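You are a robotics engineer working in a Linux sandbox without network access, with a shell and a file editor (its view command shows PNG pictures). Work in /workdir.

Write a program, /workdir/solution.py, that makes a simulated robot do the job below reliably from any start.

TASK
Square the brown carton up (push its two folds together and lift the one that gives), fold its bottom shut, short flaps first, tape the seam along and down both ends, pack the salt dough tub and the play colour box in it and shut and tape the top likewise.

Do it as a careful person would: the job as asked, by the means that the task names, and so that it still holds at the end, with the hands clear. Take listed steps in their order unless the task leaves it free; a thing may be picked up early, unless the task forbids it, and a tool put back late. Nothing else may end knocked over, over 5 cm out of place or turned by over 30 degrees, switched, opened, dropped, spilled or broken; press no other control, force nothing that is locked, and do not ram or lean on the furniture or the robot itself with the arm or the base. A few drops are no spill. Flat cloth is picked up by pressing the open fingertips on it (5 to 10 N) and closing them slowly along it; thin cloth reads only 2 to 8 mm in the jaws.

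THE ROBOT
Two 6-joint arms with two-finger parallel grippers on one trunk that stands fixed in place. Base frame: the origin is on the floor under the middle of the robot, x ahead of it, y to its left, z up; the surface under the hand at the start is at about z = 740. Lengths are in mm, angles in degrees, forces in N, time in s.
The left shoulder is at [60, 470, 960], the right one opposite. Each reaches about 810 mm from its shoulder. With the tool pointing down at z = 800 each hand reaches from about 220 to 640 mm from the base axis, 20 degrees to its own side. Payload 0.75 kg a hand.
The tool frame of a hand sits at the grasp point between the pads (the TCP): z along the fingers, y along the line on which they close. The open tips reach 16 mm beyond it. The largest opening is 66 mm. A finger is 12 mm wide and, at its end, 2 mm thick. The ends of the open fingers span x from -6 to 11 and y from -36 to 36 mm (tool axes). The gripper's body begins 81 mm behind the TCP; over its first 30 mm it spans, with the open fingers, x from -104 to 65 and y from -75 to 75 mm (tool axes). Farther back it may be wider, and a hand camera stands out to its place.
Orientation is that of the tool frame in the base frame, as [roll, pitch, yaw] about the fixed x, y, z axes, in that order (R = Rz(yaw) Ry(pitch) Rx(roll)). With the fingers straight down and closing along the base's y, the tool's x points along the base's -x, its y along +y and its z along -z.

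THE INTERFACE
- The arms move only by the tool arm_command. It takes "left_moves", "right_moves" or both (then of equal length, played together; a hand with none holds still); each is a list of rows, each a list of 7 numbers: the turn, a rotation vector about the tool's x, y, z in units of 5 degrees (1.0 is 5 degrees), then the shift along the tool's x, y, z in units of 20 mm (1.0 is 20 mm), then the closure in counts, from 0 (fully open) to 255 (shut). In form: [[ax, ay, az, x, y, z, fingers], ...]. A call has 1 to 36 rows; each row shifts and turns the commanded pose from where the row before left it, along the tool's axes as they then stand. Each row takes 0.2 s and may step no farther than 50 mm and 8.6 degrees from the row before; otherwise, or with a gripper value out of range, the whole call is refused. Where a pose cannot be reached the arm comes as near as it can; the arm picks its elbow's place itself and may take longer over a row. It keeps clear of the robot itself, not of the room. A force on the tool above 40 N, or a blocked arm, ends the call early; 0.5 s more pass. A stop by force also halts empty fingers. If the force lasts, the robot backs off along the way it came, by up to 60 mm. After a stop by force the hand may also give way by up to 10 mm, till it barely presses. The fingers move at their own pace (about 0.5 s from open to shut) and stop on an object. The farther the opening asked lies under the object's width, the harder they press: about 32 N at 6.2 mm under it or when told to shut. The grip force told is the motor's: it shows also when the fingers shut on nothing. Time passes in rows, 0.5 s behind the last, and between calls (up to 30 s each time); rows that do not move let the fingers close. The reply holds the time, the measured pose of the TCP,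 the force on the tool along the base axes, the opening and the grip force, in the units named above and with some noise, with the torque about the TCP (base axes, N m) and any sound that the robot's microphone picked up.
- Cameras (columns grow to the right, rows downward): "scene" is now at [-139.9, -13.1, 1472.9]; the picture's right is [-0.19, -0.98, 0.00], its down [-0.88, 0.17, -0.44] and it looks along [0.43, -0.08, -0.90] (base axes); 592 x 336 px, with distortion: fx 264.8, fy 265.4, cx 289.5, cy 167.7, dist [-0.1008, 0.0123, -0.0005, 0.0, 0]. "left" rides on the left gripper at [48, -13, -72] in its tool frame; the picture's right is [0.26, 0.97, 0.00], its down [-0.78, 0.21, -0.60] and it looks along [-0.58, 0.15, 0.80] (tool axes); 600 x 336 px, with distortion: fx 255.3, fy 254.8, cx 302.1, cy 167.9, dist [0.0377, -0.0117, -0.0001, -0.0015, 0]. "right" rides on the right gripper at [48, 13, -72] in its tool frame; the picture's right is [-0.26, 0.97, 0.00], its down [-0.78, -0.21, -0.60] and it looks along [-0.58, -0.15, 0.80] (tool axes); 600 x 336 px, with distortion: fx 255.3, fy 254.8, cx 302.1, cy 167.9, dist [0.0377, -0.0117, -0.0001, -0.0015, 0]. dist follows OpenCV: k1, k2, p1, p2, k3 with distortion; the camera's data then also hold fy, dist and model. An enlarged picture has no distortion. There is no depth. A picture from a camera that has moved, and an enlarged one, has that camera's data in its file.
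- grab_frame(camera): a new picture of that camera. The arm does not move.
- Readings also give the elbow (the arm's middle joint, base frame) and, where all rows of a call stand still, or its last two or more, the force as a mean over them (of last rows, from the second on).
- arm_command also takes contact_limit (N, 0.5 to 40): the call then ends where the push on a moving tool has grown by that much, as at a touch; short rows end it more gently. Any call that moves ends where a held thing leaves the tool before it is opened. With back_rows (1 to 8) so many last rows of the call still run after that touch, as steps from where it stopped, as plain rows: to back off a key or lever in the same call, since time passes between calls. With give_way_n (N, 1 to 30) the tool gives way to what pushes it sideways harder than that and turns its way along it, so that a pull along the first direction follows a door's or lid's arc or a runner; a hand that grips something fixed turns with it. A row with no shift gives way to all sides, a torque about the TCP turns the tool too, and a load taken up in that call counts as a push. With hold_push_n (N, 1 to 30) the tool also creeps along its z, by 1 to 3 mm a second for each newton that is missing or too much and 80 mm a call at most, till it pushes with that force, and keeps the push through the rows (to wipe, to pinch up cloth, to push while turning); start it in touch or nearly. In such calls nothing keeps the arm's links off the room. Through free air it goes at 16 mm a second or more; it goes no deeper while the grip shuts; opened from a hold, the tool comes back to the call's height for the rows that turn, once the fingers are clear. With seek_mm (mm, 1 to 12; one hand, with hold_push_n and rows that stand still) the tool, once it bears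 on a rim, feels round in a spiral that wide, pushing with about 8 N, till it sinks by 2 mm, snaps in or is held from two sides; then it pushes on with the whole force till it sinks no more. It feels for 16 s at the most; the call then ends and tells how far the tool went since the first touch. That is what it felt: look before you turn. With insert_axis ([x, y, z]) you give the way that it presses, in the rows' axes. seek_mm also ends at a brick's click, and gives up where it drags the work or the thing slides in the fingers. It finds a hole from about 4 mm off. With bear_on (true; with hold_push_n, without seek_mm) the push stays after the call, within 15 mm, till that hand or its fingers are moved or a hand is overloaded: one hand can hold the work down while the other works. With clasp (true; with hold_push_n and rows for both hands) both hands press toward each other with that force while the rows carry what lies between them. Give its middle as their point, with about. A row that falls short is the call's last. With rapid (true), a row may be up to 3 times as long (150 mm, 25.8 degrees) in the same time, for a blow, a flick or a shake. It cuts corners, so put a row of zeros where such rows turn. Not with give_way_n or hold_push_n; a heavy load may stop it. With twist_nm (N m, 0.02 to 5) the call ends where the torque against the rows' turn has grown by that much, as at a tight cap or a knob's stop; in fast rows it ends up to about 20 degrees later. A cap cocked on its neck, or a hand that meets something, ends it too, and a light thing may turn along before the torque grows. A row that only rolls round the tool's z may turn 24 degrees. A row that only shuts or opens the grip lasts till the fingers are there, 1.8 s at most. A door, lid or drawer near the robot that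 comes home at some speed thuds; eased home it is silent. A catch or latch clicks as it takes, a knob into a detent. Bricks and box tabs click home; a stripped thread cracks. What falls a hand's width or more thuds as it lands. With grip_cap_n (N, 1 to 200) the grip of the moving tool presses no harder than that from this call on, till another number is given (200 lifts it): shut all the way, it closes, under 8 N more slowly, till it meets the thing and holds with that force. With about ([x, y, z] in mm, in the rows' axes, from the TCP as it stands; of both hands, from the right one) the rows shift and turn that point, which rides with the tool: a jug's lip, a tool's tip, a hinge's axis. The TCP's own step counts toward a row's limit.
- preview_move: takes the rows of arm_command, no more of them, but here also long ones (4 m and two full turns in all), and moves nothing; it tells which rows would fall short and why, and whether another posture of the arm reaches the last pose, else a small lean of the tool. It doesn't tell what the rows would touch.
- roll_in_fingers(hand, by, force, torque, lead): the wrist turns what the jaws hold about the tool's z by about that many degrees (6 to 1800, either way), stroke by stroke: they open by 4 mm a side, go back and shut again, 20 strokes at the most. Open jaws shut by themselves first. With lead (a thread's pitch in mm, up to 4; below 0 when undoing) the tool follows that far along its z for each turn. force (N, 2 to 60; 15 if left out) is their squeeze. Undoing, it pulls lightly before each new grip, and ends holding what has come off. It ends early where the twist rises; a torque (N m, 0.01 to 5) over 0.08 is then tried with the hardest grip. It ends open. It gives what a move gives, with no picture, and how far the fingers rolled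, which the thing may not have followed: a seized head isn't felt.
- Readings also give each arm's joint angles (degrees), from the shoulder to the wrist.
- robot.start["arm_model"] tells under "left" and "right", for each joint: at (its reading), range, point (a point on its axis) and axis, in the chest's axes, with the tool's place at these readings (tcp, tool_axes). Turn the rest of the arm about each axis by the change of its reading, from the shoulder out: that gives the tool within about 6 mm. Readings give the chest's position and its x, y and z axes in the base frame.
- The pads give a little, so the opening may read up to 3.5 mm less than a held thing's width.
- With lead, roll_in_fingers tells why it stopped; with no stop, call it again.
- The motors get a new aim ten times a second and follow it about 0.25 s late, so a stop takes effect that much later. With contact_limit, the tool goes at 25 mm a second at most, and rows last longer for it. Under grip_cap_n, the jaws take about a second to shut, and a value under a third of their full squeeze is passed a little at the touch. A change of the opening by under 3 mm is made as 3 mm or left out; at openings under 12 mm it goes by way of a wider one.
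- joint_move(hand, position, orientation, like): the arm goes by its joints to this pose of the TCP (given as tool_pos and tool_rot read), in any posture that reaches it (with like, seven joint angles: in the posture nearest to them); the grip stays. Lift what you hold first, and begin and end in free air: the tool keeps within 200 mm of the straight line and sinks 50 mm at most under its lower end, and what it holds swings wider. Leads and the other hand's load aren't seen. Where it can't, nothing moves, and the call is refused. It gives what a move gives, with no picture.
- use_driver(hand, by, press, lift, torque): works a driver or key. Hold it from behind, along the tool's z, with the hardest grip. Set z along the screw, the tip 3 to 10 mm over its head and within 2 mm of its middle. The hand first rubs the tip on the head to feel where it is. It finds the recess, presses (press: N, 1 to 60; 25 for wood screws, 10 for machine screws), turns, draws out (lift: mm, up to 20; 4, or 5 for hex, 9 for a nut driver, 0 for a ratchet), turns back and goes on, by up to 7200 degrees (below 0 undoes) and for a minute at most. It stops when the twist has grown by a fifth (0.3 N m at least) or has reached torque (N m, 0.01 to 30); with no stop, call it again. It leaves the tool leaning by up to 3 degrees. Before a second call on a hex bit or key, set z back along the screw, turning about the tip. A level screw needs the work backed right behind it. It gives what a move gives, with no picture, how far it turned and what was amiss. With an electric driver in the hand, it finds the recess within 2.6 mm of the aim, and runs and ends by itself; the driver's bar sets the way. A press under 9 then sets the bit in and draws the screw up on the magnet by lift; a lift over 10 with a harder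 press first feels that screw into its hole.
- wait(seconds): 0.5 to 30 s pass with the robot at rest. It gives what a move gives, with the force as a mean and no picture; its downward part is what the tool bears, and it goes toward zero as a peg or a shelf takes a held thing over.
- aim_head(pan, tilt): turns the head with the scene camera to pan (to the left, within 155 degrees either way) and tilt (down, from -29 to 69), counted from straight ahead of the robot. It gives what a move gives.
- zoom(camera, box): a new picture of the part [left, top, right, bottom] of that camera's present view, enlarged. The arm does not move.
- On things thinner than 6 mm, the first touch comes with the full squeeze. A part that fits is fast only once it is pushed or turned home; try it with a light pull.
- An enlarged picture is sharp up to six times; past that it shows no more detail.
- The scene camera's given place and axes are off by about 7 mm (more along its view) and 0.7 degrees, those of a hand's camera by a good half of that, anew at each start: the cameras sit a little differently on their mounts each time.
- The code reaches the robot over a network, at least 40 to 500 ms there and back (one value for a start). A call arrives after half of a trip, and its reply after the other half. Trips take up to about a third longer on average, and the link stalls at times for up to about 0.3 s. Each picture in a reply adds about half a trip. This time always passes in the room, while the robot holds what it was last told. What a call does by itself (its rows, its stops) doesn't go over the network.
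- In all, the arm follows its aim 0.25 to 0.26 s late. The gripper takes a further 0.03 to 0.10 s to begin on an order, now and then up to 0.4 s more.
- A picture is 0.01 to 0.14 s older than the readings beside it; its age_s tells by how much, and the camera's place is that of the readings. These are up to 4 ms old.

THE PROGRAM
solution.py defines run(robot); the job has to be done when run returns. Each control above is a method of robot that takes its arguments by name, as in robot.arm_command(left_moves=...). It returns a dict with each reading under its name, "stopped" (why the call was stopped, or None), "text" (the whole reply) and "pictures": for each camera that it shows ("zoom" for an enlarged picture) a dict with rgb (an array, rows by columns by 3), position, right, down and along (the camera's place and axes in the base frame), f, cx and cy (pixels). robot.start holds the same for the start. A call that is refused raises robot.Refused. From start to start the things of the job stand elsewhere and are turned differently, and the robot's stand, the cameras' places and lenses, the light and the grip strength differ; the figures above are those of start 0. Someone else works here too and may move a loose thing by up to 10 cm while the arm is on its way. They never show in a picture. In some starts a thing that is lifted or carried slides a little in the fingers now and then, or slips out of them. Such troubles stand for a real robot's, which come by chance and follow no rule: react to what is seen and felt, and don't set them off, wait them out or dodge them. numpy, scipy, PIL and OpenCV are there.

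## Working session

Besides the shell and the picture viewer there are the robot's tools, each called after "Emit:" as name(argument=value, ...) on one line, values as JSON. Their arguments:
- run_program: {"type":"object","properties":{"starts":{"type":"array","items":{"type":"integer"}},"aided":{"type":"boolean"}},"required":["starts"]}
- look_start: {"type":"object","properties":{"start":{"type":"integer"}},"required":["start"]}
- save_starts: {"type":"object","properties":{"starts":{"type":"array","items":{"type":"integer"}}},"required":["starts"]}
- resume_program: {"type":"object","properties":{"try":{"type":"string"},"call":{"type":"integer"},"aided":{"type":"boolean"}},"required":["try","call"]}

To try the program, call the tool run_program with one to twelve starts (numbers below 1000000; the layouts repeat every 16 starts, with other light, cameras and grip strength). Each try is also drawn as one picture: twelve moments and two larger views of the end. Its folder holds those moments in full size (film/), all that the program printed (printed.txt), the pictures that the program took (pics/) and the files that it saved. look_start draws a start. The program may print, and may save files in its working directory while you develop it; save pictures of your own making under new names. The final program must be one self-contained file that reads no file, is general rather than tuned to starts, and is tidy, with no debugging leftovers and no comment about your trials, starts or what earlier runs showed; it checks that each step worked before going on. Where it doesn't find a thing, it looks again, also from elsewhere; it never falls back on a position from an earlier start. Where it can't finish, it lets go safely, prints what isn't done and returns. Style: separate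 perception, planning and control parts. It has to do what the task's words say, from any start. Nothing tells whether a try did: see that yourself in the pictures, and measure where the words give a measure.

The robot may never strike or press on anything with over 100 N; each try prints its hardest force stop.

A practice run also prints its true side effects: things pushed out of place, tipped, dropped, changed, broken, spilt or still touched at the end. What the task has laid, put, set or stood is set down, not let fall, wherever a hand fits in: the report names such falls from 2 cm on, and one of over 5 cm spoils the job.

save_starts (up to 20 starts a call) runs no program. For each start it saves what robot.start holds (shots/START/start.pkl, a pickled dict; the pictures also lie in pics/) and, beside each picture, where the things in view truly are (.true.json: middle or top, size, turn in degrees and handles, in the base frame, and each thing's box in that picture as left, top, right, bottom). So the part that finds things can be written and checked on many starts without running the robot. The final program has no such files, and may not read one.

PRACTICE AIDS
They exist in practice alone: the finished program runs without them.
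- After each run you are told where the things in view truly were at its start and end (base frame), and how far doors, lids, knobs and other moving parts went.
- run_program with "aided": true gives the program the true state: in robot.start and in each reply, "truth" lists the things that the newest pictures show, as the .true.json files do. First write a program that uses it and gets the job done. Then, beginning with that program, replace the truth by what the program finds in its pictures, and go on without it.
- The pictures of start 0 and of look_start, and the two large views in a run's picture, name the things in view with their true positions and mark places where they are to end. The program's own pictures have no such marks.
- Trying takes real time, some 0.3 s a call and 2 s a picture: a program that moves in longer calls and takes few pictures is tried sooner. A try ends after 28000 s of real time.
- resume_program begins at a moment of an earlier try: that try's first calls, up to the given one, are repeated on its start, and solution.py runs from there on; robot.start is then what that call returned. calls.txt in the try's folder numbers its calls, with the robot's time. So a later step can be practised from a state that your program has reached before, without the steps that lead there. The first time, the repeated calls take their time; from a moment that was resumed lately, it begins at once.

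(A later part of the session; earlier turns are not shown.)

```bash
cd /workdir; wc -l src/*; ls dev
```

```text
   180 src/a_base.py
   214 src/b_control.py
   140 src/c_calibration.py
    86 src/d_things.py
   309 src/e_sight.py
   381 src/g_plan.py
   784 src/h_job.py
    13 src/z_run.py
  2107 total
b.sh
base0.py
cal_eval.py
cal_eval2.py
calib_run.py
chk.py
ckmap.py
clasp.py
col2.py
colours.py
ctl0.py
cur.py
dbg.py
dbg2.py
ed.py
final.sh
fit2.py
fit3.py
fit_gun.py
fitcal.py
fitk.py
fric.py
hand_vox.npz
hooks.py
kin.py
l.sh
last.sh
lay.py
m.sh
mont.py
off2.py
off3.py
offline.py
packfit.py
pass.py
pick_views.py
plan1.py
plan2.py
rec.py
rect.py
safe.py
slip.py
tails.py
tape2.py
tape_head.py
test_cal.py
test_cal2.py
test_cal3.py
test_find.py
views_run.py
x.sh
x_full.py
x_lift.py
x_pack.py
x_tape.py
```

```bash
cd /workdir; cat src/a_base.py src/d_things.py src/c_calibration.py
```

```text
"""Square up a flat carton, shut and tape its bottom, pack it, shut and tape its top."""
from copy import copy
from itertools import combinations, product

import cv2
import numpy as np
from scipy.optimize import least_squares, minimize
from scipy.sparse import coo_matrix
from scipy.sparse.csgraph import connected_components
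from scipy.spatial.transform import Rotation

# ======================================================================== geometry

X, Y, Z = np.eye(3)
HANDS = ('left', 'right')


class Failed(Exception):
    """A step did not work and cannot be made good."""


class Stopped(Failed):
    """A move ended early: the hand met something, or lost what it held."""


def vec(*values):
    return np.array(values, float)


def unit(v):
    v = np.asarray(v, float)
    return v / np.linalg.norm(v)


def sind(a):
    return np.sin(np.radians(a))


def cosd(a):
    return np.cos(np.radians(a))


def wrap(angle, period=360.0):
    return (angle + period / 2) % period - period / 2


def turn(rotvec):
    """Rotation matrix of a rotation vector given in degrees."""
    return Rotation.from_rotvec(np.radians(np.asarray(rotvec, float))).as_matrix()


def rotvec(R):
    return np.degrees(Rotation.from_matrix(R).as_rotvec())


def frame(z, y):
    """Orientation whose z axis is z and whose y axis is as near to y as can be."""
    z = unit(z)
    y = unit(np.asarray(y, float) - z * np.dot(y, z))
    return np.column_stack([np.cross(y, z), y, z])


class Pose:
    """A rigid placement: position p in mm and orientation R."""

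    def __init__(self, p=(0, 0, 0), R=np.eye(3)):
        self.p, self.R = np.array(p, float), np.array(R, float)

    def __call__(self, *local):
        return self.p + self.R @ np.ravel(local)

    def __mul__(self, other):
        return Pose(self(other.p), self.R @ other.R)

    def __add__(self, shift):
        return Pose(self.p + np.asarray(shift, float), self.R)

    def __sub__(self, shift):
        return self + -np.asarray(shift, float)

    def inverse(self):
        return Pose(-self.R.T @ self.p, self.R.T)

    def turned(self, rotation, centre):
        R = turn(rotation)
        return Pose(centre + R @ (self.p - centre), R @ self.R)

    def toward(self, other, share):
        return Pose(self.p + (other.p - self.p) * share,
                    self.R @ turn(rotvec(self.R.T @ other.R) * share))


DOWN = frame(-Z, Y)
TIP, OUTER, INNER = vec(0, 0, 16), vec(0, -33, 16), vec(8, 33, 16)


def at(point, R, local=TIP):
    """The tool pose that puts a point of the tool at a point of the room."""
    return Pose(np.asarray(point, float) - R @ np.asarray(local, float), R)


# ======================================================================== arm model

SHOULDER = {'left': vec(60, 470, 960), 'right': vec(60, -470, 960)}
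UPPER_ARM, FOREARM, HAND, ELBOW_BEND = 305.9, 300.0, 199.7, 11.23
MIRROR = {'left': vec(-1, 1, 1, -1, 1, -1), 'right': np.ones(6)}
JOINT_LOW = vec(-175, -104, 2, -175, -105, -175)
JOINT_HIGH = vec(175, 70, 178, 175, 126, 175)
STIFFNESS = vec(85, 300, 250, 200, 200, 15) * np.pi / 180
PLAY_FIXED, PLAY_PER_LEVER = vec(0.32, 0.19, 0.55, 0.2, 0.15, 0.36), vec(0, 1.55, 0, 0, 0, 0)
SAG_PER_LEVER = vec(0, 3.05, 2.0, 4.8, 2.0, 0)
MASS_SHARES = np.array([[0, 0.35, 0, 0, 0, 0], [0, 0.25, 0.5, 0, 0, 0], [0, 0.4, 0.5, 1, 1, 0]])


def about_z(a):
    c, s = cosd(a), sind(a)
    return np.array([[c, -s, 0], [s, c, 0], [0, 0, 1]])


def about_y(a):
    c, s = cosd(a), sind(a)
    return np.array([[c, 0, s], [0, 1, 0], [-s, 0, c]])


def forward(hand, q):
    """Tool pose, joint axes and a point on each axis at the joint angles q."""
    waist = about_z(q[0])
    upper = waist @ about_y(q[1])
    fore = upper @ about_y(q[2])
    rolled = fore @ about_z(q[3])
    pitched = rolled @ about_y(q[4])
    tool = pitched @ about_z(q[5])
    base = SHOULDER[hand]
    elbow = base + upper @ vec(sind(ELBOW_BEND), 0, cosd(ELBOW_BEND)) * UPPER_ARM
    wrist = elbow + fore[:, 2] * FOREARM
    axes = np.array([Z, waist[:, 1], waist[:, 1], fore[:, 2], rolled[:, 1], tool[:, 2]])
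    return Pose(wrist + tool[:, 2] * HAND, tool), axes, np.array([base, base, elbow, wrist, wrist, wrist])


def inverse(hand, pose, near=None):
    """Joint angles for a tool pose, in the wrist posture nearest to near; None if out of reach."""
    w = pose.p - pose.R[:, 2] * HAND - SHOULDER[hand]
    cos_elbow = (w @ w - UPPER_ARM ** 2 - FOREARM ** 2) / (2 * UPPER_ARM * FOREARM)
    if abs(cos_elbow) > 1:
        return None
    elbow = np.degrees(np.arccos(cos_elbow))
    waist = np.degrees(np.arctan2(w[1], w[0]))
    shoulder = np.degrees(np.arctan2(np.hypot(w[0], w[1]), w[2])
                          - np.arctan2(FOREARM * sind(elbow), UPPER_ARM + FOREARM * cosd(elbow))) - ELBOW_BEND
    M = (about_z(waist) @ about_y(shoulder + elbow + ELBOW_BEND)).T @ pose.R
    roll, pitch, spin = np.degrees([np.arctan2(M[1, 2], M[0, 2]), np.arccos(np.clip(M[2, 2], -1, 1)),
                                    np.arctan2(M[2, 1], -M[2, 0])])
    q = vec(waist, shoulder, elbow + ELBOW_BEND, roll, pitch, spin)
    if near is None:
        return q
    flipped = vec(*q[:3], wrap(roll + 180), -pitch, wrap(spin + 180))
    return min((q, flipped), key=lambda c: np.abs(wrap(c - near)).sum())


def within_reach(hand, pose):
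    """The pose itself or, if the arm is too short for it, the nearest one that it reaches."""
    wrist = pose.p - pose.R[:, 2] * HAND - SHOULDER[hand]
    return pose - unit(wrist) * max(0, np.linalg.norm(wrist) - UPPER_ARM - FOREARM + 2.5)


def joint_margin(hand, pose, near=None):
    """Degrees left to the nearest joint limit or to the stretched elbow; below zero if out of reach."""
    q = inverse(hand, pose, near)
    if q is None:
        return -99.0
    return min((q - JOINT_LOW).min(), (JOINT_HIGH - q).min(), q[2] - ELBOW_BEND - 8)


def yielding(hand, q, push, twist=np.zeros(3)):
    """How far each joint trails its command: by load, when the tool exerts push (N) and twist (N m), and by friction."""
    pose, axes, points = forward(hand, q)
    moment = lambda place, force: np.einsum('ij,ij->i', axes, np.cross((place - points) / 1000, force))
    masses = points[2], points[3], points[3] + pose.R[:, 2] * 100
    lever = sum(share * moment(place, -Z) for share, place in zip(MASS_SHARES, masses))
    return (moment(pose.p, push) + axes @ twist) / STIFFNESS - SAG_PER_LEVER * lever, PLAY_FIXED + PLAY_PER_LEVER * np.abs(lever)


# ======================================================================== the things' shapes

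TABLE = 740.0
LENGTH, WIDTH, HEIGHT, FLAP, BOARD = 200.0, 140.0, 96.0, 70.0, 3.5
LONG_CREASE, SHORT_CREASE = 380.0, 260.0
TUB_RADIUS, TUB_HEIGHT, BOX_SIZE = 28.0, 63.0, vec(95, 45, 50)
ROLLER, ROLLER_RADIUS = vec(141.5, -50.5, 0), 12.0


def block(low, high):
    return np.array([[x, y, z] for x in (low[0], high[0]) for y in (low[1], high[1]) for z in (low[2], high[2])], float)


def cylinder(x, y, radius, low, high):
    return np.array([[x + radius * cosd(a), y + radius * sind(a), z] for a in range(0, 360, 15) for z in (low, high)])


def placed(pose, solids):
    return [solid @ pose.R.T + pose.p for solid in solids]


def upright(x, y, yaw=0.0, z=TABLE):
    return Pose((x, y, z), about_z(yaw))


def heading(pose):
    return np.degrees(np.arctan2(pose.R[1, 0], pose.R[0, 0]))


def close_to(one, other, distance, angle):
    return np.linalg.norm((one.p - other.p)[:2]) < distance and abs(wrap(heading(one) - heading(other))) < angle


class Thing:
    """A thing that lies on the table: its body, and the coloured parts that it is known by."""

    def __init__(self, name, body, colours, marks, anchor, symmetry, zone, printed=False):
        self.name, self.body, self.colours, self.marks = name, body, colours, marks or body
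        self.anchor, self.symmetry, self.zone, self.printed = vec(*anchor), symmetry, zone, printed


TUB = Thing('salt dough tub', [cylinder(0, 0, TUB_RADIUS, 0, TUB_HEIGHT)], ['purple'],
            [cylinder(0, 0, TUB_RADIUS, TUB_HEIGHT - 9, TUB_HEIGHT)], (0, 0, 60), None, 'left')
BOX = Thing('play colour box', [block(BOX_SIZE * (-0.5, -0.5, 0), BOX_SIZE * (0.5, 0.5, 1))], ['yellow'],
            None, (0, 0, 28), 180, 'left', printed=True)
FLAT_CARTON = Thing('brown carton', [block((-118, -240, 3), (118, 100, 9))], ['card'], None, (0, -70, 6), 180, 'middle')
GUN_MIDDLE, GUN_WEIGHT = 29.0, 4.5
GUN_HANDLE, GUN_TOE, GUN_CENTRE = vec(-50, -18, -5), vec(150, -18, -29), vec(15, -5, -3)
GUN_RED = [block((-154, -28, -16), (-31, -8, 16)), cylinder(35, 10, 35.5, 25, 28)]
GUN_ROLL = [cylinder(35, 10, 52, -24, 26)]
GUN_TAPE = [np.vstack([cylinder(*ROLLER[:2], ROLLER_RADIUS, -24, 24), [(80, 35, -24), (80, 35, 24)]])]
GUN_NOSE = [block((80, -63, -29), (154, -26, 25))]
GUN = Thing('tape gun', placed(Pose(GUN_MIDDLE * Z), GUN_RED + GUN_ROLL + GUN_NOSE), ['red'],
            placed(Pose(GUN_MIDDLE * Z), GUN_RED), (-93, -18, 33), 360, 'right')


def lying_tube(angle):
    """The carton on its front wall, its side walls raised by angle, in the flat carton's frame."""
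    up, out = vec(0, -cosd(angle), sind(angle)), vec(0, sind(angle), cosd(angle)) * BOARD
    left, right = vec(0, LENGTH / 2, BOARD), vec(0, -LENGTH / 2, BOARD)
    section = [left - BOARD * Z, left + out, right - BOARD * Z, right - out]
    section += [point + WIDTH * up for point in (left + BOARD * Z, left + out, right + BOARD * Z, right - out)]
    return [np.array([point + x * X for point in section for x in (-HEIGHT / 2 - FLAP, HEIGHT / 2 + FLAP)])]


OPEN_END, CREASED_END, SHUT_END = (0, 0), (25, 0), (90, 90)


def carton_parts(upper, lower, skew=0.0):
    """The standing carton's walls and flaps about its middle; upper and lower are the short and the long flaps' angles."""
    parts = []
    for yaw in (0, 90, 180, 270):
        long = yaw % 180 > 0
        out, half, crease = (WIDTH / 2, LENGTH / 2, HEIGHT / 2 + 1) if long else (LENGTH / 2, WIDTH / 2, HEIGHT / 2 - 3)
        side = [block((out, -half - 1, -crease), (out + BOARD, half + 1, crease))]
        for end, angles in ((1, upper), (-1, lower)):
            flap = block((0, 3 - half, 0), (BOARD, half - 3, FLAP)) @ about_y(-angles[long]).T
            side.append((flap + (out, 0, crease)) * (1, 1, end))
        parts += [part @ about_z(yaw).T for part in side]
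    return [part + np.outer(part[:, 1], X) * sind(skew) for part in parts]


LID, RIM = HEIGHT / 2 + 3, HEIGHT / 2 + 1 + FLAP
HALF_SIZE = vec(LENGTH / 2 + BOARD, WIDTH / 2 + BOARD, LID)


# ======================================================================== perception: cameras

class View:
    """A picture and the camera that took it."""

    def __init__(self, picture):
        self.rgb = np.ascontiguousarray(picture['rgb'])
        self.pose = Pose(picture['position'], np.column_stack([picture[k] for k in ('right', 'down', 'along')]))
        self.focal = vec(picture['f'], picture.get('fy', picture['f']))
        self.centre = vec(picture['cx'], picture['cy'])
        self.distortion = np.array(picture.get('dist', np.zeros(5)), float)
        self.size = vec(*self.rgb.shape[1::-1])

    def matrix(self):
        return np.array([[self.focal[0], 0, self.centre[0]], [0, self.focal[1], self.centre[1]], [0, 0, 1]])

    def rays(self, pixels):
        """Unit rays through pixels, in the camera's axes."""
        flat = cv2.undistortPointsIter(np.reshape(pixels, (-1, 1, 2)).astype(float), self.matrix(), self.distortion,
                                       None, None, (cv2.TERM_CRITERIA_COUNT, 20, 0)).reshape(-1, 2)
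        rays = np.column_stack([flat, np.ones(len(flat))])
        return rays / np.linalg.norm(rays, axis=1, keepdims=True)

    def project(self, points):
        local = (np.asarray(points, float) - self.pose.p) @ self.pose.R
        flat = local[..., :2] / np.maximum(local[..., 2:], 1e-6)
        r2 = np.minimum((flat ** 2).sum(-1, keepdims=True), 3.0)
        k1, k2, p1, p2 = self.distortion[:4]
        bent = flat * (1 + k1 * r2 + k2 * r2 ** 2 + 2 * (flat @ vec(p2, p1))[..., None]) + r2 * vec(p2, p1)
        return bent * self.focal + self.centre

    def at_height(self, pixels, z):
        """The points at height z that show at these pixels."""
        rays = self.rays(pixels) @ self.pose.R.T
        return self.pose.p + rays * ((z - self.pose.p[2]) / rays[:, 2:])


class Calibration:
    """Zero errors of the arms' joints and of the cameras' mounts, from pictures of the same things."""

    SPREAD = np.r_[np.tile([1.5, 0.5, 0.5, 3, 2, 3, 2.5, 2.5, 2.5, 0.3, 0.3, 0.3], 2), 4, 4, 7, 0.5, 0.5, 0.5]

    def __init__(self):
        self.values = np.zeros(len(self.SPREAD))

    def joints(self, hand, values=None):
        start = 12 * HANDS.index(hand)
        return (self.values if values is None else values)[start:start + 6]

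    def camera(self, name, told, q, values=None):
        """The true pose of a camera from its told pose and the told joint angles of its arm."""
        values = self.values if values is None else values
        if name == 'scene':
            return told * Pose(values[24:27], turn(values[27:30]))
        mount = values[12 * HANDS.index(name) + 6:][:6]
        return (forward(name, q + self.joints(name, values))[0] * forward(name, q)[0].inverse()
                * told * Pose(mount[:3], turn(mount[3:])))

    def fit(self, shots):
        """Fit to shots of (camera, view, joint angles). Gives how many good sightings each shot has."""
        owner, rays, pixel, pairs = self.matches(shots)

        def lines(values, chosen):
            poses = [self.camera(name, view.pose, q, values) for name, view, q in shots]
            origins, turns = np.array([p.p for p in poses]), np.array([p.R for p in poses])
            return origins[owner[chosen]], np.einsum('nij,nj->ni', turns[owner[chosen]], rays[chosen])

        def misses(values, chosen, track):
            return triangulate(*lines(values, chosen), track, pixel[chosen])

        def adjust(chosen, track, scale):
            for _ in range(4):
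                miss = misses(self.values, chosen, track)[1]
                size = np.sqrt(np.bincount(track, (miss ** 2).sum(1)) / np.bincount(track))[track]
                weight = np.repeat(1 / (scale * (1 + (size / scale) ** 2)), 3)
                steps = np.eye(len(self.values)) * self.SPREAD * 1e-3
                slope = np.column_stack([(misses(self.values + s, chosen, track)[1] - miss).ravel() * 1e3 for s in steps])
                A, b = slope * weight[:, None], miss.ravel() * weight
                self.values = self.values - self.SPREAD * np.linalg.solve(
                    A.T @ A + np.eye(len(self.values)), A.T @ b + self.values / self.SPREAD)

        for scale in (16, 8, 4, 2, 1, 0.6):
            points, miss = misses(self.values, pairs.ravel(), np.repeat(np.arange(len(pairs)), 2))
            good = ((np.linalg.norm(miss, axis=1).reshape(-1, 2).max(1) < 2.5 * scale)
                    & (points > (150, -900, 650)).all(1) & (points < (1100, 900, 1150)).all(1))
            if good.sum() < 20:
                return np.zeros(len(shots), int)
            adjust(pairs[good].ravel(), np.repeat(np.arange(good.sum()), 2), scale)
        links = coo_matrix((np.ones(good.sum()), pairs[good].T), shape=(len(owner),) * 2)
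        chosen = np.unique(pairs[good])
        group = connected_components(links, directed=False)[1]
        for limit in (6, 3, 1.5):
            track = np.unique(group[chosen], return_inverse=True)[1]
            chosen = chosen[np.linalg.norm(misses(self.values, chosen, track)[1], axis=1) < limit]
            chosen = chosen[np.bincount(group[chosen])[group[chosen]] > 1]
            adjust(chosen, np.unique(group[chosen], return_inverse=True)[1], limit / 2.5)
        return np.bincount(owner[chosen], minlength=len(shots))

    @staticmethod
    def matches(shots):
        """Features of all shots: whose they are, their rays, a pixel's angle, and the pairs that look alike."""
        sift = cv2.SIFT_create(900, contrastThreshold=0.02)
        greys = [cv2.cvtColor(view.rgb, cv2.COLOR_RGB2GRAY) for _, view, _ in shots]
        owner, rays, pixel, marks = [], [], [], []
        for i, (name, view, _) in enumerate(shots):
            mask = None
            if name != 'scene':
                lightest = np.max([g for g, shot in zip(greys, shots) if shot[0] == name], axis=0)
                fingers = lightest < 0.55 * np.percentile(lightest, 80)
                mask = 1 - cv2.dilate(fingers.astype(np.uint8), np.ones((13, 13), np.uint8))
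            keys, looks = sift.detectAndCompute(greys[i], mask)
            if len(keys) > 1:
                marks.append((len(owner), name, np.sqrt(looks / looks.sum(1, keepdims=True))))
                owner += [i] * len(keys)
                rays += list(view.rays([key.pt for key in keys]))
                pixel += [max(1, key.size / 6) / view.focal[0] for key in keys]
        pairs = [np.zeros((0, 2), int)]
        for (first, one, a), (second, other, b) in combinations(marks, 2):
            if not one == other == 'scene':
                distance = np.sqrt(np.maximum(2 - 2 * a @ b.T, 0))
                rows, best, nearest = np.arange(len(a)), distance.argmin(1), np.partition(distance, 1, axis=1)
                sure = (nearest[:, 0] < 0.8 * nearest[:, 1]) & (distance.argmin(0)[best] == rows)
                pairs.append(np.column_stack([first + rows[sure], second + best[sure]]))
        return np.array(owner), np.array(rays), np.array(pixel), np.vstack(pairs)


def triangulate(origins, directions, track, pixel):
    """The point nearest to the lines of each track, and by how many pixels each line misses it."""
    across = np.eye(3) - directions[:, :, None] * directions[:, None, :]
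    distance = np.full(len(track), 500.0)
    for _ in range(2):
        weighted = across / ((distance * pixel) ** 2)[:, None, None]
        A, b = np.zeros((track.max() + 1, 3, 3)), np.zeros((track.max() + 1, 3))
        np.add.at(A, track, weighted)
        np.add.at(b, track, np.einsum('nij,nj->ni', weighted, origins))
        points = np.linalg.solve(A + 1e-9 * np.eye(3), b[..., None])[..., 0]
        distance = np.maximum(np.einsum('ni,ni->n', points[track] - origins, directions), 100)
    return points, np.einsum('nij,nj->ni', across, points[track] - origins) / (distance * pixel)[:, None]
```

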